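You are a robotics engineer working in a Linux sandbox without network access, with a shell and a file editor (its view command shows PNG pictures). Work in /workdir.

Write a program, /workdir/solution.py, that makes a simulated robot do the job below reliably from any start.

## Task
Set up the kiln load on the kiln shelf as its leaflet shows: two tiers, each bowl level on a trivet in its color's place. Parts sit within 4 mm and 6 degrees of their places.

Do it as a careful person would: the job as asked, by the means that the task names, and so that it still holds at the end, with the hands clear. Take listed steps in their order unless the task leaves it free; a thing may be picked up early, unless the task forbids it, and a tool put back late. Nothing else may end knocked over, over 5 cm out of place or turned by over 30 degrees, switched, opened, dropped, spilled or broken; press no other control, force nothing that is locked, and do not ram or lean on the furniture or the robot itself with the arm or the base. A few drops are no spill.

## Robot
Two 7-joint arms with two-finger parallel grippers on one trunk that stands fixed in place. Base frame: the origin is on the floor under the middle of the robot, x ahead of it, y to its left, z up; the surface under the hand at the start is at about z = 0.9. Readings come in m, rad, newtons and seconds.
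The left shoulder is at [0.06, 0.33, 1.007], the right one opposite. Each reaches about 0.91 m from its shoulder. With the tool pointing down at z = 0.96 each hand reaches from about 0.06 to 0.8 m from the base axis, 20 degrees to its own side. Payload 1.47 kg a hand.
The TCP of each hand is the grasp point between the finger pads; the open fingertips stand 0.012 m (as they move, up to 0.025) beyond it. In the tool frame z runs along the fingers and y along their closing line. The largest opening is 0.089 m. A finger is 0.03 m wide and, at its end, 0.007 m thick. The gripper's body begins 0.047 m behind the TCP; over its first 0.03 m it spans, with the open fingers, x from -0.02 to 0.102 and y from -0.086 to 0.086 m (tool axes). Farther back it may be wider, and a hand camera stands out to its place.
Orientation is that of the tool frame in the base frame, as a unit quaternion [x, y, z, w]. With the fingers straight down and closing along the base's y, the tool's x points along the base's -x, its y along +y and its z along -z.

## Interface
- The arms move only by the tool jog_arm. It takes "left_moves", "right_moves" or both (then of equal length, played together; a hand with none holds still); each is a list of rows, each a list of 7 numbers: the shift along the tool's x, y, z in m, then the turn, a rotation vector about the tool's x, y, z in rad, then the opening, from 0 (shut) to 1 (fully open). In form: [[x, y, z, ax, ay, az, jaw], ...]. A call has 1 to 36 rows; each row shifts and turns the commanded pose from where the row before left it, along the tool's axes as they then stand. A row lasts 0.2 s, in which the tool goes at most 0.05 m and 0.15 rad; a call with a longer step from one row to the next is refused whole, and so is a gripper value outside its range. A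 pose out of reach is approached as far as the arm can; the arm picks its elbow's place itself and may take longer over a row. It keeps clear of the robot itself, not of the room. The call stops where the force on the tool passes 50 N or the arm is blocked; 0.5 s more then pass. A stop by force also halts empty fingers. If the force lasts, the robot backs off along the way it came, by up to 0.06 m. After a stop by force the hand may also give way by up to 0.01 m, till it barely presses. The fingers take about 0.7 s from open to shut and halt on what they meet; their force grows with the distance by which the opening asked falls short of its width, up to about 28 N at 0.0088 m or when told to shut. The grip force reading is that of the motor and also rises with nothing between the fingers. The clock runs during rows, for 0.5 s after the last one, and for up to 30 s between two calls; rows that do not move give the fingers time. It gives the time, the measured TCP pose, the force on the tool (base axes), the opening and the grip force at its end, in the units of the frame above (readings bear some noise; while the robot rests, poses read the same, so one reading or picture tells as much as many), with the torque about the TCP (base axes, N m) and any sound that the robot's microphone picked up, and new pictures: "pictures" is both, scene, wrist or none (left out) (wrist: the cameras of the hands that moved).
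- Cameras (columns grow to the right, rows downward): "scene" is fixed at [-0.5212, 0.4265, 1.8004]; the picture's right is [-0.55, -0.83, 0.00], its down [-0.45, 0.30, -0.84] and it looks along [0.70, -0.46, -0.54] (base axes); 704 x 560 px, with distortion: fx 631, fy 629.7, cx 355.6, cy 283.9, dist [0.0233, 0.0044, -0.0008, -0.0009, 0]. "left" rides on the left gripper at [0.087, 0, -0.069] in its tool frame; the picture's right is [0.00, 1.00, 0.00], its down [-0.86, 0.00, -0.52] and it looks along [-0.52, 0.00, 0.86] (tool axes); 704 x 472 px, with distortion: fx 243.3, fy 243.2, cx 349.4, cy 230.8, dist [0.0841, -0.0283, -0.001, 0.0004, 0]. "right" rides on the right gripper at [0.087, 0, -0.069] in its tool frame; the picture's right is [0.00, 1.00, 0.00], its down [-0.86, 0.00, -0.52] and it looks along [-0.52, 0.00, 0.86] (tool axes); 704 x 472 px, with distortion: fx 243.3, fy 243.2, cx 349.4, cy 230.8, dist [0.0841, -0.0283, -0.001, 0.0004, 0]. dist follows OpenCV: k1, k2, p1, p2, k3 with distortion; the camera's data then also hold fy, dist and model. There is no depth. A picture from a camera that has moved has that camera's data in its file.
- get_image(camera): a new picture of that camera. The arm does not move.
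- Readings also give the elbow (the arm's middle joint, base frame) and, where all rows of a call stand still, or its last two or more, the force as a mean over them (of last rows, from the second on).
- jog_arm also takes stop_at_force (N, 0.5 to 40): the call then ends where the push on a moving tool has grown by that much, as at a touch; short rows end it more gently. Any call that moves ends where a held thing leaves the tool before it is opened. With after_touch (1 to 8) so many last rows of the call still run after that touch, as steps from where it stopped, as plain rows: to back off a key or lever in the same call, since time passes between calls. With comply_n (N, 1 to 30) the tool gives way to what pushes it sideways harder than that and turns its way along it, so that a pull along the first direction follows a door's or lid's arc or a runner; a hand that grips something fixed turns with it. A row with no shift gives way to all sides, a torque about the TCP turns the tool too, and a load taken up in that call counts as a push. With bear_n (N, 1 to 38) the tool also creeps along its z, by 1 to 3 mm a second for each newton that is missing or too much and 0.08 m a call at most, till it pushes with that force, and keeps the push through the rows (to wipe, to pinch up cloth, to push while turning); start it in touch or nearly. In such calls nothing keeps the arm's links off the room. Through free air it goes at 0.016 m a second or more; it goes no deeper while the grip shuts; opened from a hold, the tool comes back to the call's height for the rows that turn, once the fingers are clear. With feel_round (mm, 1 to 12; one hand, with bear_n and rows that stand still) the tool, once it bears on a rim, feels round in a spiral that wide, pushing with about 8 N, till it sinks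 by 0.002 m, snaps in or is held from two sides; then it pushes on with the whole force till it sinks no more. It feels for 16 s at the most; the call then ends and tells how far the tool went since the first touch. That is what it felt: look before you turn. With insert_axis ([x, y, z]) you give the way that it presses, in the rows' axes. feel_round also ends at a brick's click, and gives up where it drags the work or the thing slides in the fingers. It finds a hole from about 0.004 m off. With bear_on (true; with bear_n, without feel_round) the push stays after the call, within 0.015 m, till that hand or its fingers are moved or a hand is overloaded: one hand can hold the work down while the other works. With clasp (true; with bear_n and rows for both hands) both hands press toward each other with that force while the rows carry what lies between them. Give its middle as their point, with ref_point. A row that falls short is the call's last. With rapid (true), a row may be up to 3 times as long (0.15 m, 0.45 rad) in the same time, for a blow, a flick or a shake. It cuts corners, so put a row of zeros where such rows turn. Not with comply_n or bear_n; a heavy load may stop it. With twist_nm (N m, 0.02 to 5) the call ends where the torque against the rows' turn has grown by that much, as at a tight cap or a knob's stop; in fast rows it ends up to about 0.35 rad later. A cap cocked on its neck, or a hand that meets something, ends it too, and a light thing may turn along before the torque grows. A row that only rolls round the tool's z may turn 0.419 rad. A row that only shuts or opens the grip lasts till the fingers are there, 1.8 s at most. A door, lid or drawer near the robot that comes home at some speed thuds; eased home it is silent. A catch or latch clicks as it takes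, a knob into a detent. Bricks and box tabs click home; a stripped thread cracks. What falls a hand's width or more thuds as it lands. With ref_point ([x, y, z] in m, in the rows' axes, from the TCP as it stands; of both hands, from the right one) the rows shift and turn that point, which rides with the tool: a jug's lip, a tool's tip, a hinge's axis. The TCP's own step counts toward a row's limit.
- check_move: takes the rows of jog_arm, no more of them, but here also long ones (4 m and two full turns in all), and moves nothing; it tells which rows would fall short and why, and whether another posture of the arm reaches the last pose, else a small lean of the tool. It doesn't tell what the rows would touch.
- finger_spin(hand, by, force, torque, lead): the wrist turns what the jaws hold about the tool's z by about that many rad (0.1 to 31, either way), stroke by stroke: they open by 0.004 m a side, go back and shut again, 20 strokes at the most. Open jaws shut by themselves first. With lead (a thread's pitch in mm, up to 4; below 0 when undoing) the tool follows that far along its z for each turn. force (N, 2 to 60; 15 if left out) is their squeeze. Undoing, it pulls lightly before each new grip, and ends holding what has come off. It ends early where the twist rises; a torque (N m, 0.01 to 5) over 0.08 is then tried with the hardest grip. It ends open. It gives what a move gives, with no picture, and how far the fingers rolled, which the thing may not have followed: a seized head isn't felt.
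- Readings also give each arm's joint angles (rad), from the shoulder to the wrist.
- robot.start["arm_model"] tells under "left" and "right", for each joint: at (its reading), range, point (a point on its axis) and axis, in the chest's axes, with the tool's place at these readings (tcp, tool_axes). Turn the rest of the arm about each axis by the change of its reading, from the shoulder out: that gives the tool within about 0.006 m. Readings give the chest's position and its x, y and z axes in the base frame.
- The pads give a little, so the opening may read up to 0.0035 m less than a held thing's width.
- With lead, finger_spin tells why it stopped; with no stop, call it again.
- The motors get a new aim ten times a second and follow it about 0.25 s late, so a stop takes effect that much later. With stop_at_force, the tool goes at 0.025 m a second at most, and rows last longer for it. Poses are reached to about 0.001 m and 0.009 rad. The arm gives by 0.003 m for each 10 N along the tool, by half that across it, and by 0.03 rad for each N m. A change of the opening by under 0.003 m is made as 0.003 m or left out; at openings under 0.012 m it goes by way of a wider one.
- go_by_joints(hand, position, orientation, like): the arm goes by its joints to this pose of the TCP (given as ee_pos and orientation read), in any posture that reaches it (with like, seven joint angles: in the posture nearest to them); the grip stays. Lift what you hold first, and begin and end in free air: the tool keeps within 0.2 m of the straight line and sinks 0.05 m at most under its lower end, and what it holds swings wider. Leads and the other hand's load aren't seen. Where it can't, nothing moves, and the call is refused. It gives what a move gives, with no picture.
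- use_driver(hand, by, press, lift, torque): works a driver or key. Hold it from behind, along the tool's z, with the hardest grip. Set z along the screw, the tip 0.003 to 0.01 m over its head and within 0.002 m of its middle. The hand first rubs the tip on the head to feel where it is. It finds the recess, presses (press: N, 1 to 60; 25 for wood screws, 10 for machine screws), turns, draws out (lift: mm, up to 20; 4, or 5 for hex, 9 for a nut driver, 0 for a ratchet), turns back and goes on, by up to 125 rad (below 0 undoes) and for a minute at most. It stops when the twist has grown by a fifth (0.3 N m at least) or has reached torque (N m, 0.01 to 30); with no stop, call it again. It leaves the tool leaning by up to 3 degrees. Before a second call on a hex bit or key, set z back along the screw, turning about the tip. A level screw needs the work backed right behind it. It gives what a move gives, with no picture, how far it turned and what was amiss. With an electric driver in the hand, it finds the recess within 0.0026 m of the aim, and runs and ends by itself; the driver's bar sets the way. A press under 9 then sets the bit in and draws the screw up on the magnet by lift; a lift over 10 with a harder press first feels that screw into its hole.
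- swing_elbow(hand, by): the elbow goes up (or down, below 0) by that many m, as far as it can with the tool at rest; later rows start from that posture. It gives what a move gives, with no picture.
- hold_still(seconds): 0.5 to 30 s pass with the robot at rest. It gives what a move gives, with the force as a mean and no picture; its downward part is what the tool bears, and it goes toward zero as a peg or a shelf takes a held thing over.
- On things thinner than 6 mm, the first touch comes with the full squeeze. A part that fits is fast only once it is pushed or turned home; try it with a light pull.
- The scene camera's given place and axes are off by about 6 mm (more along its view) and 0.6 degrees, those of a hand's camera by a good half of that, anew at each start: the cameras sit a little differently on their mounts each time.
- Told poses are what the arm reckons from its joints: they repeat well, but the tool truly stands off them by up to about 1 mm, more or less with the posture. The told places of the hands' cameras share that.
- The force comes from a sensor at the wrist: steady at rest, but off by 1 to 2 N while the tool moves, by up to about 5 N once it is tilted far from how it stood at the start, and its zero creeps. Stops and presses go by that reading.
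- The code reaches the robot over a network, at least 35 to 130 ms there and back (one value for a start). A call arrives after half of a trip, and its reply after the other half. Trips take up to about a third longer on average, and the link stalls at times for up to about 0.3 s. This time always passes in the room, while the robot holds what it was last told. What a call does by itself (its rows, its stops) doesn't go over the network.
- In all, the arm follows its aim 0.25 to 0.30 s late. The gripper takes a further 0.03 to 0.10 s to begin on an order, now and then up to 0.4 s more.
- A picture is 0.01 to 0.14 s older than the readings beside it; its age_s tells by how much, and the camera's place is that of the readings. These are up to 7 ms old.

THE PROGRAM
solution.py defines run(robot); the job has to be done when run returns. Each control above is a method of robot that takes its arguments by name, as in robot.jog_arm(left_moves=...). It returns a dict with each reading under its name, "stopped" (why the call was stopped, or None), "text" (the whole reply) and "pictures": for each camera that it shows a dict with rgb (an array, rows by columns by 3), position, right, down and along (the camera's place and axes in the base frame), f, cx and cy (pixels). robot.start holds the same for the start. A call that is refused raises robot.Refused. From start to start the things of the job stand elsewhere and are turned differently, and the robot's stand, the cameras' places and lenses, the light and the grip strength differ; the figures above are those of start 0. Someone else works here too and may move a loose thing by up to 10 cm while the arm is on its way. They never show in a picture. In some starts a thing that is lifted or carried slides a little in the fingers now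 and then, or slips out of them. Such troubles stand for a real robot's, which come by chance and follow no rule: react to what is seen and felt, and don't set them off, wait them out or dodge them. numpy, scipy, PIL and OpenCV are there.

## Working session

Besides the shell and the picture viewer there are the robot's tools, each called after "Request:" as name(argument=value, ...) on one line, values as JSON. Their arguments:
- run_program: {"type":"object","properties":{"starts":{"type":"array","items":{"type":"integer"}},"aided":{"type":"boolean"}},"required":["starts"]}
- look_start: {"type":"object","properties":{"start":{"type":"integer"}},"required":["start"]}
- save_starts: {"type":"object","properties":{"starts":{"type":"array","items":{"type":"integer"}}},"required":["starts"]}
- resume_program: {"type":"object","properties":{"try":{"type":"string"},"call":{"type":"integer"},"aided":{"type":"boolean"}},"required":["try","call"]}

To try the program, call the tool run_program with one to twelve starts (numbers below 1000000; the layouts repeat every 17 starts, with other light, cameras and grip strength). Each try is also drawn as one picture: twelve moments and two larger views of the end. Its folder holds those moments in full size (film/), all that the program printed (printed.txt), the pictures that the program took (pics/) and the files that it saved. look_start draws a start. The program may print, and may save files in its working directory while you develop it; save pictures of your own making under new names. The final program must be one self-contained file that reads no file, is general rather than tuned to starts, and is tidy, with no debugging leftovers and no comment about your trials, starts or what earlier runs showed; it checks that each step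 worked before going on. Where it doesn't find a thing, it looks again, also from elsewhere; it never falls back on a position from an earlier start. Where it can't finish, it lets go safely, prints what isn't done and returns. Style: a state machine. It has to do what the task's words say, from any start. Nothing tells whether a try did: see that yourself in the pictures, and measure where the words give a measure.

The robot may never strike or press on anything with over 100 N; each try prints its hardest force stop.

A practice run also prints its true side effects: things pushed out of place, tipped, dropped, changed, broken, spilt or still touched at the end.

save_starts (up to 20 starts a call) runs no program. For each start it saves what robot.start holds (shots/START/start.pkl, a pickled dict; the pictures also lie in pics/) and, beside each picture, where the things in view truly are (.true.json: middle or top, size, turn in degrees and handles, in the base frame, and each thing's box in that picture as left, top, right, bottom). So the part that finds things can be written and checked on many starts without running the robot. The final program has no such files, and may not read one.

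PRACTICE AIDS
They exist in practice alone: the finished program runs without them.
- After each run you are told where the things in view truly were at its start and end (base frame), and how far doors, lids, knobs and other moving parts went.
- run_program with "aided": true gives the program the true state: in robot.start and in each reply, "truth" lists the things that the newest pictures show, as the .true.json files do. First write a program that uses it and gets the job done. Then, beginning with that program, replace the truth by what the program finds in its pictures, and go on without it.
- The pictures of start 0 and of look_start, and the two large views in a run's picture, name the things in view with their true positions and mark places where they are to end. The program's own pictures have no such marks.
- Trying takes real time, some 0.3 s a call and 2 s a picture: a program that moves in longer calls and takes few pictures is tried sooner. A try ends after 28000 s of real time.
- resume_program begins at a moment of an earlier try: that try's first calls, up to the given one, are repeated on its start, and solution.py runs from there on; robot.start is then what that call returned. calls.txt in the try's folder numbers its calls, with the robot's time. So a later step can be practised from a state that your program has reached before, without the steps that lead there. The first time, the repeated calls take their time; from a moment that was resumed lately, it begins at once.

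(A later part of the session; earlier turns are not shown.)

View /workdir/v.png

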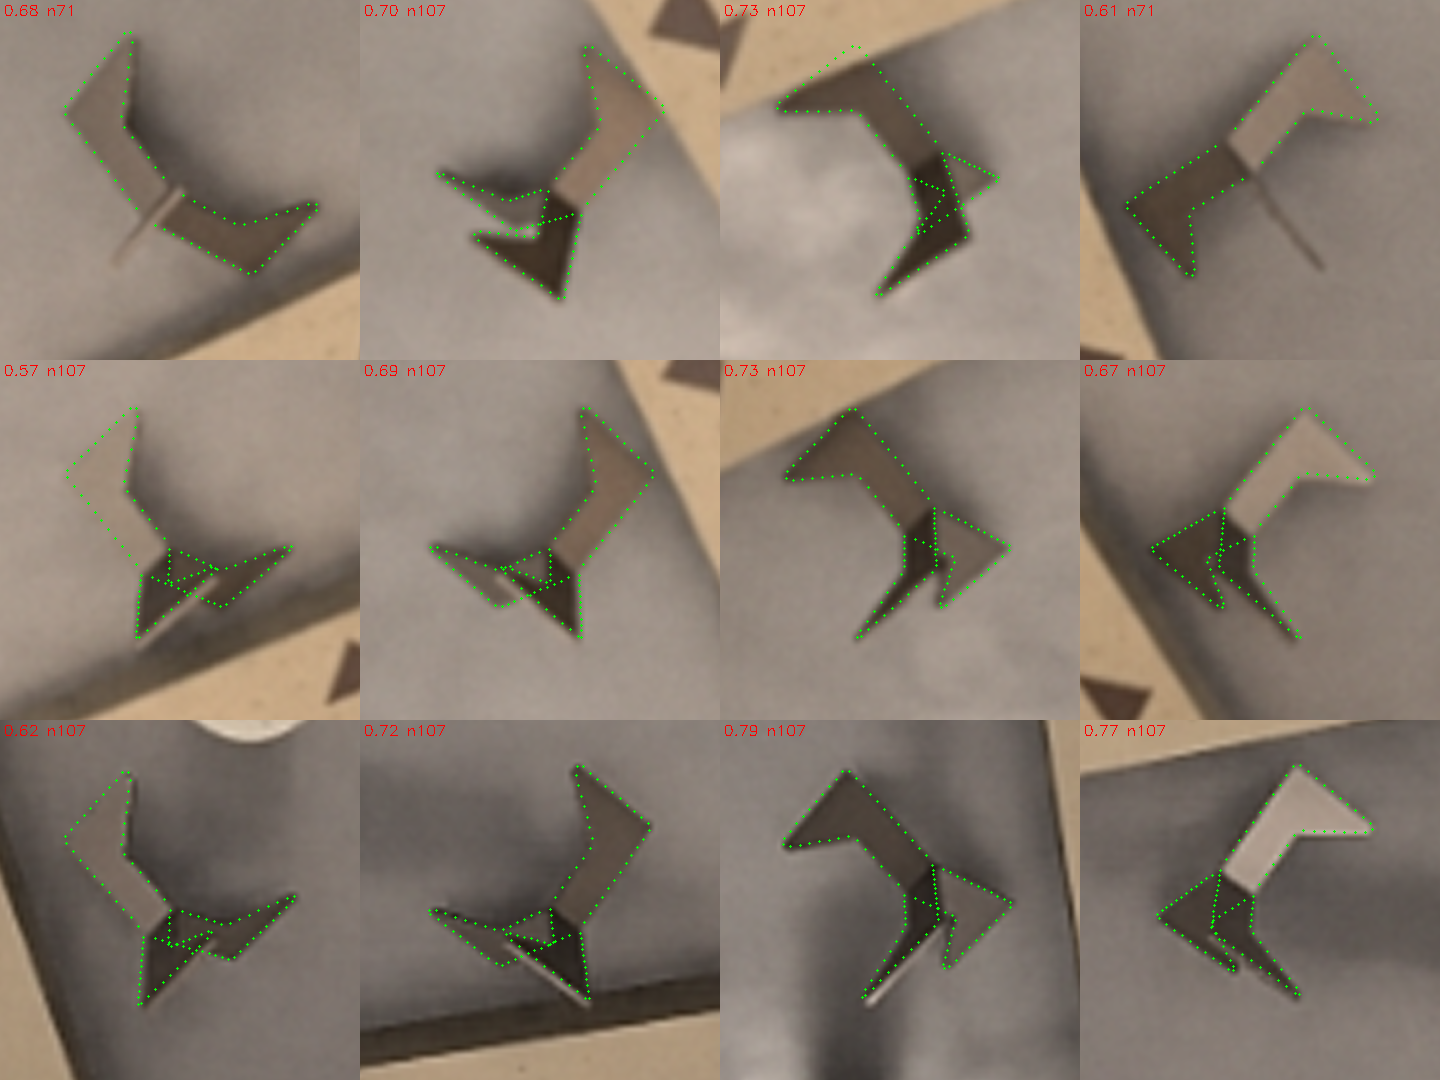

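```bash
cd /workdir && wc -l src/*.py && cat src/a_head.py src/b_shapes.py
```

```text
   94 src/a_head.py
  232 src/b_shapes.py
  473 src/c_see.py
  116 src/d_world.py
  142 src/e_arm.py
  173 src/f_plan.py
  652 src/g_job.py
 1882 total
"""Set up a two-tier kiln load on the kiln shelf, as its leaflet shows.

Every thing is found by fitting its outline to the pictures of the hand cameras. A state machine
then fills the leaflet's places in order: it plans a grasp, looks, picks, looks at the part in the
hand, sets it down by touch and checks the result. Lengths are in metres, angles in radians.
"""
from dataclasses import dataclass, field
from enum import Enum, auto
from functools import lru_cache
from itertools import product

import cv2
import numpy as np
from numpy.lib.stride_tricks import sliding_window_view
from scipy.ndimage import maximum_filter
from scipy.spatial.transform import Rotation
from scipy.special import ndtr

LOG = open('log.txt', 'w', buffering=1); DROP = 0.0  # DEV
MM = 0.001
TURN = 2 * np.pi
THIRD = TURN / 3
ALL_ROUND = np.arange(24) * TURN / 24
THREE_WAYS = np.arange(3) * THIRD
UP = np.array([0.0, 0.0, 1.0])


# ------------------------------------------------------------------------------------------------
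# Frames
# ------------------------------------------------------------------------------------------------

def frame(position=(0, 0, 0), rotation=np.eye(3)):
    pose = np.eye(4)
    pose[:3, :3], pose[:3, 3] = rotation, position
    return pose


def spin(vector):
    return Rotation.from_rotvec(vector).as_matrix()


def level(x=0.0, y=0.0, z=0.0, yaw=0.0):
    cos, sin = np.cos(yaw), np.sin(yaw)
    return frame((x, y, z), [[cos, -sin, 0], [sin, cos, 0], [0, 0, 1]])


def attitude(yaw, lean, twirl=0.0):
    """A rotation that leans the z axis toward yaw, after a twirl about it."""
    return Rotation.from_euler("ZYZ", [yaw, lean, twirl]).as_matrix()


def inverse(pose):
    return frame(-pose[:3, :3].T @ pose[:3, 3], pose[:3, :3].T)


def apply(pose, points):
    return np.asarray(points) @ pose[:3, :3].T + pose[:3, 3]


def raised(pose, height):
    return frame(height * UP) @ pose


def nudged(pose, step, axes=np.eye(3)):
    """The pose, shifted by step[:3] and turned about its origin by step[3:], in the given axes."""
    return frame(pose[:3, 3] + axes @ step[:3], spin(axes @ step[3:]) @ pose[:3, :3])


def heading(pose):
    return np.arctan2(pose[1, 0], pose[0, 0])


def tilt(pose):
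    return np.arccos(np.clip(pose[2, 2], -1, 1))


def apart(first, second):
    """The horizontal distance between two poses."""
    return np.linalg.norm(first[:2, 3] - second[:2, 3])


def wrap(angle, period=TURN):
    return (angle + period / 2) % period - period / 2


def unit(vectors):
    return vectors / (np.linalg.norm(vectors, axis=-1, keepdims=True) + 1e-12)


def span(half, step):
    """Values from -half to half, zero among them."""
    count = int(round(half / step))
    return np.arange(-count, count + 1) * step


# ------------------------------------------------------------------------------------------------
# The things: sizes and outlines. The origin of each lies in the middle of its underside.
# ------------------------------------------------------------------------------------------------

TABLE = 0.900
SHELF_HALF, SHELF_HEIGHT, POCKET_DEPTH, SOCKET_DEPTH = 90 * MM, 14 * MM, 3 * MM, 5 * MM
DECK_HALF, DECK_PLATE, DECK_RING, KNOB_RADIUS, KNOB_TOP = 86 * MM, 10.7 * MM, 27.5 * MM, 7 * MM, 40 * MM
DECK_RINGS = [48 * MM * np.array([np.cos(k * THIRD), np.sin(k * THIRD)]) for k in range(3)]
DECK_DOTS = (np.arange(24) - 11.5) * 6.83 * MM
PIN_LENGTH = 9 * MM
WING = np.array([[1, 0], [25, 0], [25, 20], [23.5, 20], [15, 8], [1, 8]]) * MM
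WING_THICKNESS, TRIVET_RADIUS, TRIVET_HEIGHT, TRIVET_SEAT = 1.4 * MM, 25 * MM, 20 * MM, 8 * MM
BOWL_RADIUS, BOWL_FOOT, BOWL_HEIGHT, BOWL_RIM = 22 * MM, 13 * MM, 20 * MM, 2 * MM
POST_RADIUS, POST_BORE, POST_HEIGHT = 11 * MM, 6 * MM, 55 * MM
JAR_RADIUS, JAR_HEIGHT = 50 * MM, 125 * MM
LEAFLET_WIDTH, LEAFLET_LENGTH, LEAFLET_SLOPE = 0.425, 0.302, np.radians(60)

# Red and blue against green, as logarithms.
TINTS = {"green": (-0.27, -0.34), "blue": (-0.26, 0.36), "red": (0.64, -0.11), "yellow": (0.11, -0.64),
         "orange": (0.40, -0.52), "purple": (0.26, 0.31), "white": (0.0, -0.03)}

# What grows toward the left of an edge, as weights of red, green and blue; ANY is any change.
LIGHT = np.ones(3) / 3
DARK = -LIGHT
TAN = np.array([0.7, 0.7, -0.4])
ANY = np.zeros(3)
COPPER = np.array([0.8, -0.1, -0.5])


def edge(points, tangents, contrast):
    """Rows of point, tangent and contrast."""
    return np.hstack([points, np.broadcast_to(tangents, points.shape),
                      np.broadcast_to(contrast, points.shape)])


def line(start, end, step, contrast):
    start, end = np.asarray(start, float), np.asarray(end, float)
    count = max(1, int(np.linalg.norm(end - start) / step))
    shares = (np.arange(count)[:, None] + 0.5) / count
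    return edge(start + shares * (end - start), unit(end - start), contrast)


def polygon(corners, step, contrast):
    return np.vstack([line(a, b, step, contrast) for a, b in zip(corners, np.roll(corners, -1, 0))])


def square(half, z, step, contrast):
    return polygon([(-half, -half, z), (half, -half, z), (half, half, z), (-half, half, z)], step, contrast)


def circle(radius, z, count, contrast):
    angles = np.arange(count) * TURN / count
    cos, sin = np.cos(angles), np.sin(angles)
    return edge(np.c_[radius * cos, radius * sin, np.full(count, z)], np.c_[-sin, cos, 0 * sin], contrast)


def facing(ring, eye, radius):
    """Which points of a ring round the z axis lie on the side of a cylinder that the eye sees."""
    return ring[:, :2] @ eye[:2] > radius ** 2


def flanks(radius, low, high, eye, step):
    """The two lines that bound a cylinder round the z axis, as the eye sees it."""
    distance = np.hypot(*eye[:2])
    if distance < 1.5 * radius:
        return np.zeros((0, 9))
    angles = np.arctan2(eye[1], eye[0]) + np.array([-1, 1]) * np.arccos(radius / distance)
    feet = radius * np.c_[np.cos(angles), np.sin(angles)]
    return np.vstack([line((*foot, low), (*foot, high), step, ANY) for foot in feet])


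@lru_cache
def shelf_edges():
    mark = np.array([[-72, -10.6, 14], [-72, 10.6, 14], [-84.5, 0, 14]]) * MM
    return np.vstack([square(SHELF_HALF, SHELF_HEIGHT, 5 * MM, TAN), polygon(mark, 1.5 * MM, DARK)])


@lru_cache
def deck_edges():
    dot = circle(1.25 * MM, DECK_PLATE, 4, DARK)
    dots = [dot[index % 4] + np.r_[x, y, np.zeros(7)]
            for index, (x, y) in enumerate(product(DECK_DOTS, DECK_DOTS[:-1]))
            if np.hypot(x, y) > 15 * MM]
    return np.vstack([dots, square(DECK_HALF, DECK_PLATE, 5 * MM, ANY)])


def trivet_edges(eye):
    faces = []
    for index in range(3):
        wing = level(yaw=index * THIRD)
        side = np.sign(wing[:3, 1] @ eye)
        if abs(wing[:3, 1] @ eye) < 0.12 * np.linalg.norm(eye):
            continue
        corners = apply(wing, np.c_[WING[:, 0], np.full(len(WING), side * WING_THICKNESS / 2), WING[:, 1]])
        faces += [line(a, b, 2 * MM, side * LIGHT) for a, b in zip(corners, corners[1:])]
    return np.vstack(faces) if faces else np.zeros((0, 9))


@lru_cache
def bowl_wall():
    """Points on the outside of a bowl, and the normals there."""
    phase, angle = (grid.ravel() for grid in np.meshgrid(np.linspace(0, np.pi / 2, 15), np.arange(48) * TURN / 48))
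    bulge = BOWL_RADIUS - BOWL_FOOT
    radius, outward = BOWL_FOOT + bulge * np.sin(phase), np.c_[np.cos(angle), np.sin(angle)]
    rise = BOWL_HEIGHT / (np.pi / 2)
    return np.c_[radius[:, None] * outward, rise * phase], unit(np.c_[rise * outward, -bulge * np.cos(phase)])


def bowl_edges(eye):
    rim = circle(BOWL_RADIUS - 0.7 * MM, BOWL_HEIGHT, 48, ANY)
    if eye[2] > 0.5 * np.linalg.norm(eye):
        return rim
    points, normals = bowl_wall()
    rays = unit(eye - points)
    grazing = np.abs((rays * normals).sum(1)) < 0.035
    contour = edge(points[grazing], unit(np.cross(normals, rays)[grazing]), ANY)
    if eye[2] < BOWL_HEIGHT:
        rim = circle(BOWL_RADIUS, BOWL_HEIGHT - 0.3 * MM, 32, ANY)
        rim = rim[facing(rim, eye, BOWL_RADIUS)]
    return np.vstack([rim, contour] + [circle(BOWL_FOOT, 0, 28, ANY)] * int(eye[2] < 0))


def post_edges(eye):
    edges = [flanks(POST_RADIUS, 3 * MM, POST_HEIGHT - 3 * MM, eye, 5 * MM)]
    for z, side in ((0, -1), (POST_HEIGHT, 1)):
        ring = circle(POST_RADIUS, z, 24, ANY)
        if side * (eye[2] - z) > 0.4 * np.linalg.norm(eye):
            edges += [ring, circle(POST_BORE, z, 24, side * DARK)]
        else:
            edges.append(ring[facing(ring, eye, POST_RADIUS)])
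    return np.vstack(edges)


def jar_edges(eye):
    lid = circle(JAR_RADIUS, JAR_HEIGHT, 60, ANY)
    return np.vstack([lid[~facing(lid, eye, JAR_RADIUS)], flanks(JAR_RADIUS, 0.02, 0.09, eye, 8 * MM)])


def leaflet_edges(eye):
    half = LEAFLET_WIDTH / 2
    back, top = LEAFLET_LENGTH * np.cos(LEAFLET_SLOPE), LEAFLET_LENGTH * np.sin(LEAFLET_SLOPE)
    return polygon([(0, half, 0), (0, -half, 0), (back, -half, top), (back, half, top)], 10 * MM, LIGHT)


OUTLINES = {"shelf": lambda eye: shelf_edges(), "deck": lambda eye: deck_edges(), "trivet": trivet_edges,
            "bowl": bowl_edges, "post": post_edges, "jar": jar_edges, "leaflet": leaflet_edges}
HEIGHTS = {"shelf": SHELF_HEIGHT, "deck": DECK_PLATE, "trivet": TRIVET_HEIGHT, "bowl": BOWL_HEIGHT,
           "post": POST_HEIGHT, "jar": JAR_HEIGHT, "leaflet": LEAFLET_LENGTH * np.sin(LEAFLET_SLOPE)}
# How far a part leans when it is at rest on a flat floor.
RESTS = {"trivet": (0, -np.pi / 2, np.pi), "bowl": (0, np.pi), "post": (0, np.pi / 2)}


@lru_cache
def body(kind):
    """Points that span a thing."""
    if kind == "trivet":
        wing = polygon(np.c_[WING[:, 0], 0 * WING[:, 0], WING[:, 1]], 1.4 * MM, ANY)[:, :3]
        return np.vstack([apply(level(yaw=index * THIRD), wing) for index in range(3)])
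    if kind == "bowl":
        return bowl_wall()[0][::2]
    if kind == "post":
        return np.vstack([circle(POST_RADIUS, z, 16, ANY)[:, :3] for z in np.linspace(0, POST_HEIGHT, 6)])
    if kind == "jar":
        return np.vstack([circle(JAR_RADIUS, z, 24, ANY)[:, :3] for z in np.linspace(0, JAR_HEIGHT, 4)])
    return np.array(list(product(*[np.linspace(-DECK_HALF, DECK_HALF, 11)] * 2, (0, HEIGHTS[kind]))))


def middle(kind, pose):
    return apply(pose, HEIGHTS[kind] / 2 * UP)


def lowest(kind, pose):
    return apply(pose, body(kind))[:, 2].min()


def resting(kind, rotation, x, y, floor):
    """The pose of a part that is turned like this and rests on a floor, with its middle over x and y."""
    pose = frame(rotation=rotation)
    return frame(np.r_[(x, y) - middle(kind, pose)[:2], floor - lowest(kind, pose)], rotation)


# ------------------------------------------------------------------------------------------------
# The hand's shape, in the tool frame
# ------------------------------------------------------------------------------------------------

FULL_OPENING = 0.089


def fingertip(opening):
    """How far the fingertips stand beyond the TCP."""
    return np.sqrt(0.055 ** 2 - (opening / 2 - 0.0089) ** 2) - 0.0295


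def block(low, high):
    """The eight corners of a block, from its near and far face, each (x0, x1, y0, y1, z)."""
    return np.array([(x, y, face[4]) for face in (low, high) for x in face[:2] for y in face[2:4]])


def finger_blocks(opening):
    inner, tip = opening / 2 / MM, fingertip(opening) / MM
    finger = [block((-15.5, 15.5, inner, inner + 7, tip), (-15.5, 15.5, inner, inner + 7, tip - 17)),
              block((-15.5, 15.5, inner, inner + 12, tip - 17), (-15.5, 15.5, inner, inner + 14, tip - 38)),
              block((-18, 18, inner, inner + 17, tip - 38), (-20, 20, inner, inner + 48, tip - 62)),
              block((-20, 20, inner, inner + 48, tip - 62), (-20, 20, 10, min(86, inner + 50), -60))]
    return [corners * (MM, side * MM, MM) for corners in finger for side in (1, -1)]


PALM_BLOCKS = [MM * corners for corners in (
    block((-20, 20, -52, 52, -47), (-38, 38, -52, 52, -77)),
    block((-38, 38, -52, 52, -77), (-38, 38, -52, 52, -150)),
    block((-61, -38, -25, 25, -80), (-61, -38, -25, 25, -118)),
    block((-45, 45, -45, 45, -150), (-45, 45, -45, 45, -290)),
    block((75, 105, -17, 17, -60), (75, 105, -17, 17, -100)),
    block((38, 105, -17, 17, -100), (38, 45, -17, 17, -125)))]


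def skin(corners, step):
    """Points on the faces of a block."""
    cube = corners.reshape(2, 2, 2, 3)
    sizes = [np.linalg.norm(np.diff(cube, axis=axis), axis=-1).max() for axis in range(3)]
    shares = np.array(list(product(*(np.linspace(0, 1, int(size / step) + 2) for size in sizes))))
    shares = shares[np.isin(shares, (0, 1)).any(1)]
    weights = np.stack([1 - shares, shares], -1)
    return np.einsum("ni,nj,nk,ijkd->nd", weights[:, 0], weights[:, 1], weights[:, 2], cube)


@lru_cache
def hand_points(opening):
    return np.vstack([skin(corners, 11 * MM) for corners in finger_blocks(opening)]
                     + [skin(corners, 20 * MM) for corners in PALM_BLOCKS])
```

```bash
cd /workdir && cat src/c_see.py
```

```text
# ------------------------------------------------------------------------------------------------
# Pictures
# ------------------------------------------------------------------------------------------------

class Camera:
    """What is learnt about a hand camera: how it truly sits, and the tint that it gives to grey."""

    def __init__(self):
        self.mount, self.grey = np.zeros(6), np.zeros(2)


class View:
    """A picture from a hand camera."""

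    def __init__(self, picture, camera, tool, opening):
        left, _, right = np.linalg.svd(np.array([picture[key] for key in ("right", "down", "along")]).T)
        self.told = frame(picture["position"], left @ right)
        self.camera, self.tool, self.opening = camera, tool, opening
        self.focal = np.array([picture["f"], picture.get("fy", picture["f"])])
        self.centre = np.array([picture["cx"], picture["cy"]])
        self.dist = picture.get("dist", np.zeros(5))
        self.rgb = np.asarray(picture["rgb"], np.float32)
        self.blurs, self.maps = {}, {}
        self.update()

    def update(self):
        """Take over the mount's correction and mark what the hand hides."""
        self.pose = self.told @ nudged(np.eye(4), self.camera.mount)
        self.eye = self.pose[:3, 3]
        self.free = np.zeros(self.rgb.shape[:2], np.uint8)
        self.free[3:int(0.84 * len(self.free)), 3:-3] = 1
        for corners in finger_blocks(self.opening):
            self.hide(apply(self.tool, corners))

    def hide(self, points):
        """Leave out the part of the picture that a convex thing with these points covers."""
        ahead = points[(points - self.eye) @ self.pose[:3, 2] > 0.01]
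        if len(ahead) > 2:
            hull = cv2.convexHull(self.project(ahead).round().astype(np.int32))
            cv2.fillConvexPoly(self.free, hull, 0)
            cv2.polylines(self.free, [hull], True, 0, 5)

    def project(self, points):
        local = (points - self.eye) @ self.pose[:3, :3]
        depth = np.maximum(local[..., 2], 1e-3)
        x, y = local[..., 0] / depth, local[..., 1] / depth
        k1, k2, p1, p2 = self.dist[:4]
        square_radius = np.minimum(x * x + y * y, 3.2)
        gain = 1 + square_radius * (k1 + k2 * square_radius)
        return self.centre + self.focal * np.stack(
            [x * gain + 2 * p1 * x * y + p2 * (square_radius + 2 * x * x),
             y * gain + 2 * p2 * x * y + p1 * (square_radius + 2 * y * y)], -1)

    def sample(self, image, pixels, how=cv2.INTER_LINEAR):
        flat = np.clip(pixels, -9, 9999).astype(np.float32).reshape(pixels.shape[0], -1, 2)
        return cv2.remap(image, flat, None, how).reshape(pixels.shape[:-1] + image.shape[2:])

    def sees(self, pixels):
        return self.sample(self.free, pixels, cv2.INTER_NEAREST) > 0

    def covers(self, points, reach=0.42):
        """Which points are in the picture, near and seen from well above."""
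        rays = self.eye - points
        distance = np.linalg.norm(rays, axis=-1)
        return self.sees(self.project(points)) & (distance < reach) & (rays[..., 2] > 0.45 * distance)

    def blurred(self, width):
        if width not in self.blurs:
            self.blurs[width] = cv2.GaussianBlur(self.rgb, (0, 0), width)
        return self.blurs[width]

    def feature(self, name):
        """A map of the picture: how much darker than its surroundings, or how much of an edge."""
        if not self.maps:
            image = self.blurred(0.8)
            grey = image.mean(2) + 10
            slopes = [cv2.Sobel(image, -1, *order) / 8 for order in ((1, 0), (0, 1))]
            slope = np.sqrt(sum((part ** 2).mean(2) for part in slopes))
            around = cv2.morphologyEx(grey, cv2.MORPH_CLOSE, np.ones((27, 27), np.uint8))
            self.maps = {"edge": np.tanh(15 * slope / grey), "dark": np.tanh(3 * (1 - grey / around))}
        return self.maps[name]

    def locate(self, points, tangents):
        """The pixels of edge points, and the picture's directions along them and to their left."""
        pixels = self.project(points)
        along = unit(self.project(points + 1e-4 * tangents) - pixels)
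        return pixels, along, along[..., ::-1] * (1, -1)


def contrast_of(change, wanted):
    """How well changes of colour agree with the wanted ones."""
    return np.where(wanted.any(-1), (change * wanted).sum(-1), np.sqrt((change ** 2).mean(-1)))


def outline_in(view, kind, pose):
    return OUTLINES[kind](apply(inverse(pose), view.eye))


def on_rim(edges):
    """Which of a bowl's edge points lie on its copper rim."""
    return edges[:, 2] == BOWL_HEIGHT


def rate(kind, poses, views, blur=0.8):
    """For each of some similar poses, how well the pictures show the outline there: up to 1."""
    poses = np.asarray(poses)
    total, count = np.zeros(len(poses)), np.zeros(len(poses))
    for view in views:
        edges = outline_in(view, kind, poses[len(poses) // 2])
        if len(edges) == 0:
            continue
        turned = poses[:, :3, :3].transpose(0, 2, 1)
        pixels, _, left = view.locate(edges[:, :3] @ turned + poses[:, None, :3, 3], edges[:, 3:6] @ turned)
        image, aside = view.blurred(blur), 1.3 * blur
        ahead, behind = (view.sample(image, pixels + side * aside * left) for side in (1, -1))
        strength = contrast_of(ahead - behind, edges[:, 6:])
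        if kind == "bowl":
            aside += BOWL_RIM / 2 * view.focal[0] / np.linalg.norm(poses[0, :3, 3] - view.eye)
            ridge = sum(weight * view.sample(image, pixels + side * aside * left)
                        for side, weight in ((-1, -1), (0, 2), (1, -1)))
            strength = np.where(on_rim(edges), strength + np.maximum(ridge @ COPPER, 0), 1.7 * strength)
        seen = view.sees(pixels)
        total += (np.tanh(7 * strength / ((ahead + behind).mean(-1) / 2 + 10)) * seen).sum(1)
        count += seen.sum(1)
    return total / (count + 10)


def search(kind, pose, views, steps, axes=np.eye(3), blur=1.5):
    """The best pose on a grid round a guess. steps maps an index of nudged's step to its values."""
    grid = np.zeros((int(np.prod([len(values) for values in steps.values()])), 6))
    grid[:, list(steps)] = list(product(*steps.values()))
    poses = np.tile(pose, (len(grid), 1, 1))
    poses[:, :3, 3] += grid[:, :3] @ axes.T
    poses[:, :3, :3] = spin(grid[:, 3:] @ axes.T) @ pose[:3, :3]
    return poses[np.argmax(rate(kind, poses, views, blur))]


def band_strength(profiles, widths, half):
    """How well a band of its own colour between two others explains each stretch of the profiles."""
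    window = span(half, 0.5)
    stretches = sliding_window_view(profiles, len(window), axis=1)
    stretches = stretches - stretches.mean(-1, keepdims=True)
    first, second = (ndtr((window + side * widths[:, None] / 2) / 0.9) for side in (1, -1))
    shapes = unit(np.stack([first + second - 1, first - second - (first - second).mean(1, keepdims=True)]))
    explained = (np.einsum("nocw,snw->nocs", stretches, shapes) ** 2).sum((2, 3))
    return (explained / (stretches ** 2 + 1).sum((2, 3))) ** 4


def measure_edges(view, kind, pose, reach):
    """Seek the outline's points in the picture, within reach pixels to either side.

    Gives the points found, how far in pixels each lies off, and how that changes as the point moves.
    """
    edges = outline_in(view, kind, pose)
    if len(edges) == 0:
        return np.zeros((0, 3)), np.zeros(0), np.zeros((0, 3))
    points = apply(pose, edges[:, :3])
    pixels, along, left = view.locate(points, edges[:, 3:6] @ pose[:3, :3].T)
    slopes = np.stack([((view.project(points + 1e-4 * axis) - pixels) * left).sum(1) / 1e-4
                       for axis in np.eye(3)], 1)
    offsets = span(reach + 1, 0.5)

    def profiles(extra):
        across = pixels[:, None] + span(offsets[-1] + extra, 0.5)[:, None] * left[:, None]
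        return sum(view.sample(view.blurred(0.6), across + slide * along[:, None], cv2.INTER_CUBIC)
                   for slide in (-0.6, 0.6)) / 2

    profile = profiles(0.5)
    change = (profile[:, 2:] - profile[:, :-2]) / (profile.mean((1, 2), keepdims=True) + 10)
    strength = contrast_of(change, edges[:, None, 6:])
    if kind == "bowl":
        widths = np.minimum(BOWL_RIM * np.linalg.norm(slopes, axis=1), 12)
        half = round(widths.mean() + 5) / 2
        strength = np.where(on_rim(edges)[:, None], band_strength(profiles(half), widths, half), strength)
    best = 1 + np.argmax((strength * np.exp(-0.5 * (offsets / (reach + 1)) ** 2))[:, 1:-1], 1)
    before, peak, after = (strength[np.arange(len(best)), best + shift] for shift in (-1, 0, 1))
    fraction = np.clip(0.5 * (before - after) / np.minimum(before - 2 * peak + after, -1e-9), -1, 1)
    off = offsets[best] + 0.5 * fraction
    found = (peak > 0.02) & view.sees(pixels) & view.sees(pixels + off[:, None] * left)
    return points[found], off[found], slopes[found]


def motion_rows(points, slopes, origin, axes):
    """How edge offsets change with a shift and a turn about the origin, in the given axes."""
    return np.hstack([slopes @ axes, np.cross(points - origin, slopes) @ axes])


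def solve(rows, offsets, state, spread, reach):
    """A robust least-squares step for a state whose entries should stay within their spread."""
    prior = np.diag(1 / np.square(spread))
    rest = offsets
    for scale in np.geomspace(reach, reach / 3, 5):
        weights = 1 / (1 + (rest / scale) ** 2)
        step = np.linalg.solve(rows.T @ (rows * weights[:, None]) + prior,
                               rows.T @ (weights * offsets) - prior @ state)
        rest = offsets - rows @ step
    return step


def fit(kind, pose, views, spread, axes=np.eye(3), reaches=(3, 2, 1.5, 1)):
    """Fit an outline to the pictures. spread tells how far each entry of nudged's step may go."""
    state = np.zeros(6)
    for reach in reaches:
        now = nudged(pose, state, axes)
        points, offsets, slopes = map(np.concatenate, zip(*(measure_edges(view, kind, now, reach)
                                                            for view in views)))
        state += solve(motion_rows(points, slopes, now[:3, 3], axes), offsets, state, spread, reach)
    return nudged(pose, state, axes)


def calibrate(shelf, views, cameras):
    """Fit the shelf's pose and the corrections of the cameras' mounts together."""
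    spread = np.r_[ON_SUPPORT, np.tile([MM, MM, 2 * MM, 0.002, 0.002, 0.002], len(cameras))]
    state = np.r_[np.zeros(6), np.concatenate([camera.mount for camera in cameras])]
    for reach in (12, 9, 6, 4, 3, 2, 1.5):
        now = nudged(shelf, state[:6])
        rows, offsets = [], []
        for view in views:
            points, off, slopes = measure_edges(view, "shelf", now, reach)
            mount = -motion_rows(points, slopes, view.eye, view.pose[:3, :3])
            rows.append(np.hstack([motion_rows(points, slopes, now[:3, 3], np.eye(3))]
                                  + [mount * (view.camera is camera) for camera in cameras]))
            offsets.append(off)
        state += solve(np.vstack(rows), np.concatenate(offsets), state, spread, reach)
        for camera, values in zip(cameras, state[6:].reshape(-1, 6)):
            camera.mount = values.copy()
        for view in views:
            view.update()
    return nudged(shelf, state[:6])


# ------------------------------------------------------------------------------------------------
# Finding things
# ------------------------------------------------------------------------------------------------

def band(values, low, high):
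    return (values >= low) & (values <= high)


def ring_pattern(distance, width):
    return np.abs(distance) < width, band(np.abs(distance), 2.5 * width, 4.5 * width)


def shelf_pattern(x, y):
    pockets = np.hypot(np.abs(x) - 33 * MM, np.abs(y) - 33 * MM) - 27 * MM
    sides = np.maximum(np.abs(x), np.abs(y)) - SHELF_HALF
    return ring_pattern(np.minimum(np.abs(pockets), np.abs(sides)), 3 * MM)


def deck_pattern(x, y):
    return ring_pattern(np.min([np.hypot(x - a, y - b) for a, b in DECK_RINGS], 0) - DECK_RING, 2.2 * MM)


def trivet_pattern(x, y):
    radius = np.hypot(x, y)
    aside = radius * np.abs(np.sin(wrap(np.arctan2(y, x), THIRD)))
    return (aside < 1.6 * MM) & (radius < 24 * MM), (aside > 9 * MM) & (radius < 30 * MM)


def post_pattern(x, y):
    radius = np.hypot(x, y)
    return radius < 5 * MM, band(radius, 7 * MM, 11 * MM)


@dataclass(frozen=True)
class Pattern:
    """How a kind of thing looks from above: where a feature at some height is high, and where low."""
    feature: str
    height: float
    regions: object
    size: float
    cell: float
    yaws: tuple = (0.0,)


PATTERNS = {
    "shelf": Pattern("edge", SHELF_HEIGHT, shelf_pattern, 0.14, 3 * MM, tuple(np.arange(30) * TURN / 120)),
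    "deck": Pattern("edge", DECK_PLATE + MM, deck_pattern, 0.09, 2 * MM, tuple(np.arange(30) * TURN / 90)),
    "trivet": Pattern("dark", 4 * MM, trivet_pattern, 0.03, 1.5 * MM, tuple(np.arange(12) * TURN / 36)),
    "post": Pattern("dark", POST_HEIGHT, post_pattern, 0.012, 1.5 * MM),
    "bowl": Pattern("edge", BOWL_HEIGHT, lambda x, y: ring_pattern(np.hypot(x, y) - 21.3 * MM, 1.6 * MM),
                    0.03, 1.5 * MM),
    "jar": Pattern("edge", JAR_HEIGHT, lambda x, y: ring_pattern(np.hypot(x, y) - JAR_RADIUS, 3 * MM),
                   0.066, 3 * MM)}


def bar_pattern(x, y):
    return ring_pattern(np.maximum(np.abs(x) - POST_HEIGHT / 2, np.abs(y) - 12 * MM), 2 * MM)


def blot_pattern(x, y):
    return np.hypot(x, y) < 15 * MM, band(np.hypot(x, y), 25 * MM, 34 * MM)


FALLEN_PATTERNS = {
    "trivet": Pattern("dark", 10 * MM, blot_pattern, 0.035, 2 * MM),
    "post": Pattern("edge", POST_RADIUS, bar_pattern, 0.045, 2 * MM, tuple(np.arange(18) * TURN / 36)),
    "bowl": Pattern("edge", 6 * MM, lambda x, y: ring_pattern(np.hypot(x, y) - 21 * MM, 2.5 * MM), 0.035, 2 * MM)}


def mosaic(views, feature, points):
    """The mean of a feature over the views that cover the points, and how many do."""
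    total, count = np.zeros(points.shape[:-1], np.float32), np.zeros(points.shape[:-1], np.float32)
    for view in views:
        if view.covers(points[::8, ::8]).any():
            covered = view.covers(points)
            total += covered * view.sample(view.feature(feature), view.project(points))
            count += covered
    return total / (count + 0.5), count


def candidates(pattern, views, area, floor, most):
    """The most likely poses of a thing that rests at the height floor in (x0, x1, y0, y1)."""
    xs, ys = (np.arange(low - pattern.size, high + pattern.size, pattern.cell)
              for low, high in (area[:2], area[2:]))
    points = np.stack(np.broadcast_arrays(xs[:, None], ys, floor + pattern.height), -1)
    image, _ = mosaic(views, pattern.feature, points)
    x, y = np.meshgrid(*[span(pattern.size, pattern.cell)] * 2, indexing="ij")
    responses = []
    for yaw in pattern.yaws:
        high, low = pattern.regions(x * np.cos(yaw) + y * np.sin(yaw), y * np.cos(yaw) - x * np.sin(yaw))
        responses.append(cv2.filter2D(image, -1, np.float32(high / high.sum() - low / low.sum())))
    response = np.max(responses, 0) * band(xs, *area[:2])[:, None] * band(ys, *area[2:])
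    peaks = np.argwhere((response == maximum_filter(response, int(0.02 / pattern.cell))) & (response > 0.02))
    peaks = sorted(map(tuple, peaks), key=lambda peak: -response[peak])[:most]
    return [level(xs[i], ys[j], floor, pattern.yaws[np.argmax([each[i, j] for each in responses])])
            for i, j in peaks]


def views_of(kind, pose, views, most=6):
    """The nearest views that show a thing."""
    point = apply(pose, [[0, 0, PATTERNS[kind].height]])
    showing = [view for view in views if view.covers(point)[0]]
    return sorted(showing, key=lambda view: np.linalg.norm(view.eye - point))[:most]


ON_SUPPORT = np.array([0.01, 0.01, 0.1 * MM, 1e-6, 1e-6, 0.2])
IN_HAND = np.array([MM, MM, 2 * MM, 0.03, 0.03, 0.02])
FREE = np.array([0.01, 0.01, 0.01, 0.3, 0.3, 0.3])
LEANING = 0.05
# The ratings from which a thing counts as seen: in pictures from afar, and from close round it.
LEAST_RATING = {"shelf": 0.55, "deck": 0.15, "trivet": 0.7, "bowl": 0.67, "post": 0.52, "jar": 0.48}
CLOSE_RATING = {"shelf": 0.5, "deck": 0.2, "trivet": 0.66, "bowl": 0.66, "post": 0.64}


def best_views(kind, pose, views, most=3):
    """The views that show a thing best; in the others something may stand in the way."""
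    return sorted(views, key=lambda view: -rate(kind, [pose], [view])[0])[:most]


def refine(kind, pose, views):
    """The rating and pose of a thing that stands level near a guess."""
    if kind == "deck":
        steps = {0: span(3 * MM, 1.5 * MM), 1: span(3 * MM, 1.5 * MM), 5: span(0.04, 0.013)}
        turns = [search(kind, pose @ level(yaw=index * THIRD), views[:2], steps, blur=0.8) for index in range(3)]
        pose = turns[np.argmax(rate(kind, turns, views))]
    elif kind == "shelf":
        pose = fit(kind, pose, views, ON_SUPPORT, reaches=(8, 5, 3))
        turns = [pose @ level(yaw=index * TURN / 4) for index in range(4)]
        pose = turns[np.argmax(rate(kind, turns, views, blur=1.5))]
    pose = fit(kind, pose, views, ON_SUPPORT)
    return rate(kind, [pose], best_views(kind, pose, views))[0], pose


def find(kind, views, area, floor, most):
    """Ratings and poses of the things of a kind in an area, the best first."""
    found = []
    for guess in candidates(PATTERNS[kind], views, area, floor, most):
        showing = views_of(kind, guess, views)
        if showing:
            found.append(refine(kind, guess, showing))
    return sorted((each for each in found if each[0] > LEAST_RATING[kind]), key=lambda each: -each[0])


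def sight(kind, guess, views):
    """The rating and pose of a thing that has at most slid some millimetres from a guess."""
    reach = 3 * MM if kind == "deck" else 6 * MM
    steps = {0: span(reach, MM), 1: span(reach, MM)}
    if kind == "trivet":
        steps[5] = span(0.1, 0.05)
    pose = search(kind, guess, views, steps)
    pose = search(kind, pose, views, dict.fromkeys((0, 1), span(1.5 * MM, 0.5 * MM)), blur=0.8)
    pose = fit(kind, pose, views, ON_SUPPORT, reaches=(1.5, 1) if kind == "bowl" else (3, 2, 1.5, 1))
    return rate(kind, [pose], views)[0], pose


def sight_held(kind, guess, view):
    """The pose of a held part, which may have slid down between the fingers."""
    slides = np.arange(0, 0.02, 0.5 * MM)
    poses = [raised(guess, -slide) for slide in slides]
    pose = poses[np.argmax(rate(kind, poses, [view]) - 10 * slides)]
    return fit(kind, pose, [view], IN_HAND, reaches=(5, 3, 2, 1.5, 1)) if kind == "deck" else pose


def measure(kind, guess, views):
    """Like sight, but from several sides, so that it also shows where a thing is tilted or raised."""
    _, slid = sight(kind, guess, views)
    views = best_views(kind, slid, views)
    freed = fit(kind, slid, views, FREE)
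    ratings = [rate(kind, [pose], views)[0] for pose in (slid, freed)]
    differs = (tilt(inverse(slid) @ freed) > LEANING * (1.8 if kind == "bowl" else 1)
               or abs((middle(kind, freed) - middle(kind, slid))[2]) > 3 * MM)
    print('     free', kind, np.round(ratings, 2), fmt(inverse(slid) @ freed), file=LOG)  # DEV
    return (ratings[1], freed) if differs and ratings[1] > ratings[0] + 0.02 else (ratings[0], slid)


def best_fit(kind, starts, shifts, views, spread):
    """The rating and pose of the best fit that begins at one of the starts, moved by one of the shifts."""
    guesses = []
    for start in starts:
        poses = np.tile(start, (len(shifts), 1, 1))
        poses[:, :3, 3] += shifts
        ratings = rate(kind, poses, views, blur=2.5)
        guesses.append((ratings.max(), poses[ratings.argmax()]))
    poses = [fit(kind, pose, views, spread, reaches=(6, 5, 4, 3, 2, 1.5, 1))
             for _, pose in sorted(guesses, key=lambda guess: -guess[0])[:6]]
    return max(((rate(kind, [pose], best_views(kind, pose, views))[0], pose) for pose in poses),
               key=lambda each: each[0])


def find_resting(kind, point, floor, views):
    """The rating and pose of a part that has come to rest on a floor, any way up, near a point."""
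    starts = [resting(kind, attitude(yaw, lean), *point[:2], floor) for lean in RESTS[kind] for yaw in ALL_ROUND]
    return best_fit(kind, starts, np.array(list(product(*[span(12 * MM, 3 * MM)] * 2, [0]))), views, ON_SUPPORT)


def find_leaning(kind, point, views):
    """The rating and pose of a part that leans on something, with its middle near a point."""
    leans = np.linspace(0, np.pi, 11)[:6 if kind == "post" else None]
    twirls = np.arange(6) * THIRD / 6 if kind == "trivet" else [0]
    rotations = [attitude(yaw, lean, twirl) for lean, twirl in product(leans, twirls)
                 for yaw in np.linspace(0, TURN, max(1, round(20 * np.sin(lean))), endpoint=False)]
    starts = [frame(point - HEIGHTS[kind] / 2 * rotation[:, 2], rotation) for rotation in rotations]
    return best_fit(kind, starts, np.array(list(product(span(9 * MM, 4.5 * MM), repeat=3))), views, FREE)


def bare_spots(views, area):
    """Points of the counter round which the pictures show nothing."""
    xs, ys = np.arange(*area[:2], 3 * MM), np.arange(*area[2:], 3 * MM)
    points = np.stack(np.broadcast_arrays(xs[:, None], ys, TABLE), -1)
    image, count = mosaic(views, "edge", points)
    busy = maximum_filter((image > 0.3) | (count < 2), 23, mode="constant", cval=True)
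    return list(points[::6, ::6][~busy[::6, ::6]])


def find_leaflet(views):
    guess = level(0.72, 0.05, TABLE + 5 * MM)
    pose = search("leaflet", guess, views, {0: span(0.18, 6 * MM), 1: span(0.33, 12 * MM)}, blur=3)
    pose = fit("leaflet", pose, views, ON_SUPPORT, reaches=(8, 5, 3, 2))
    return pose if rate("leaflet", [pose], views)[0] > 0.4 else None


def tints(view, points):
    """Red and blue against green, as logarithms, at those of the points that the view shows."""
    pixels = view.project(points)
    colours = np.log(view.sample(view.blurred(0.8), pixels)[view.sees(pixels)] + 5)
    return colours[:, [0, 2]] - colours[:, [1]]


def colour_of(kind, pose, views):
    """The name of a bowl's or a post's colour, or None where it is none of the leaflet's."""
    across = span(9 * MM, 3 * MM)
    points = {"bowl": product(across, across, [0.7 * BOWL_HEIGHT]),
              "post": product([0], [0], POST_HEIGHT / 2 + 2 * across)}[kind]
    inside = apply(pose, list(points))
    seen = np.vstack([tints(view, inside) - view.camera.grey for view in best_views(kind, pose, views)])
    if len(seen) == 0:
        return None
    misses = {name: np.linalg.norm(np.median(seen, 0) - tint) for name, tint in TINTS.items()}
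    name = min(misses, key=misses.get)
    return name if misses[name] < 0.17 else None
```

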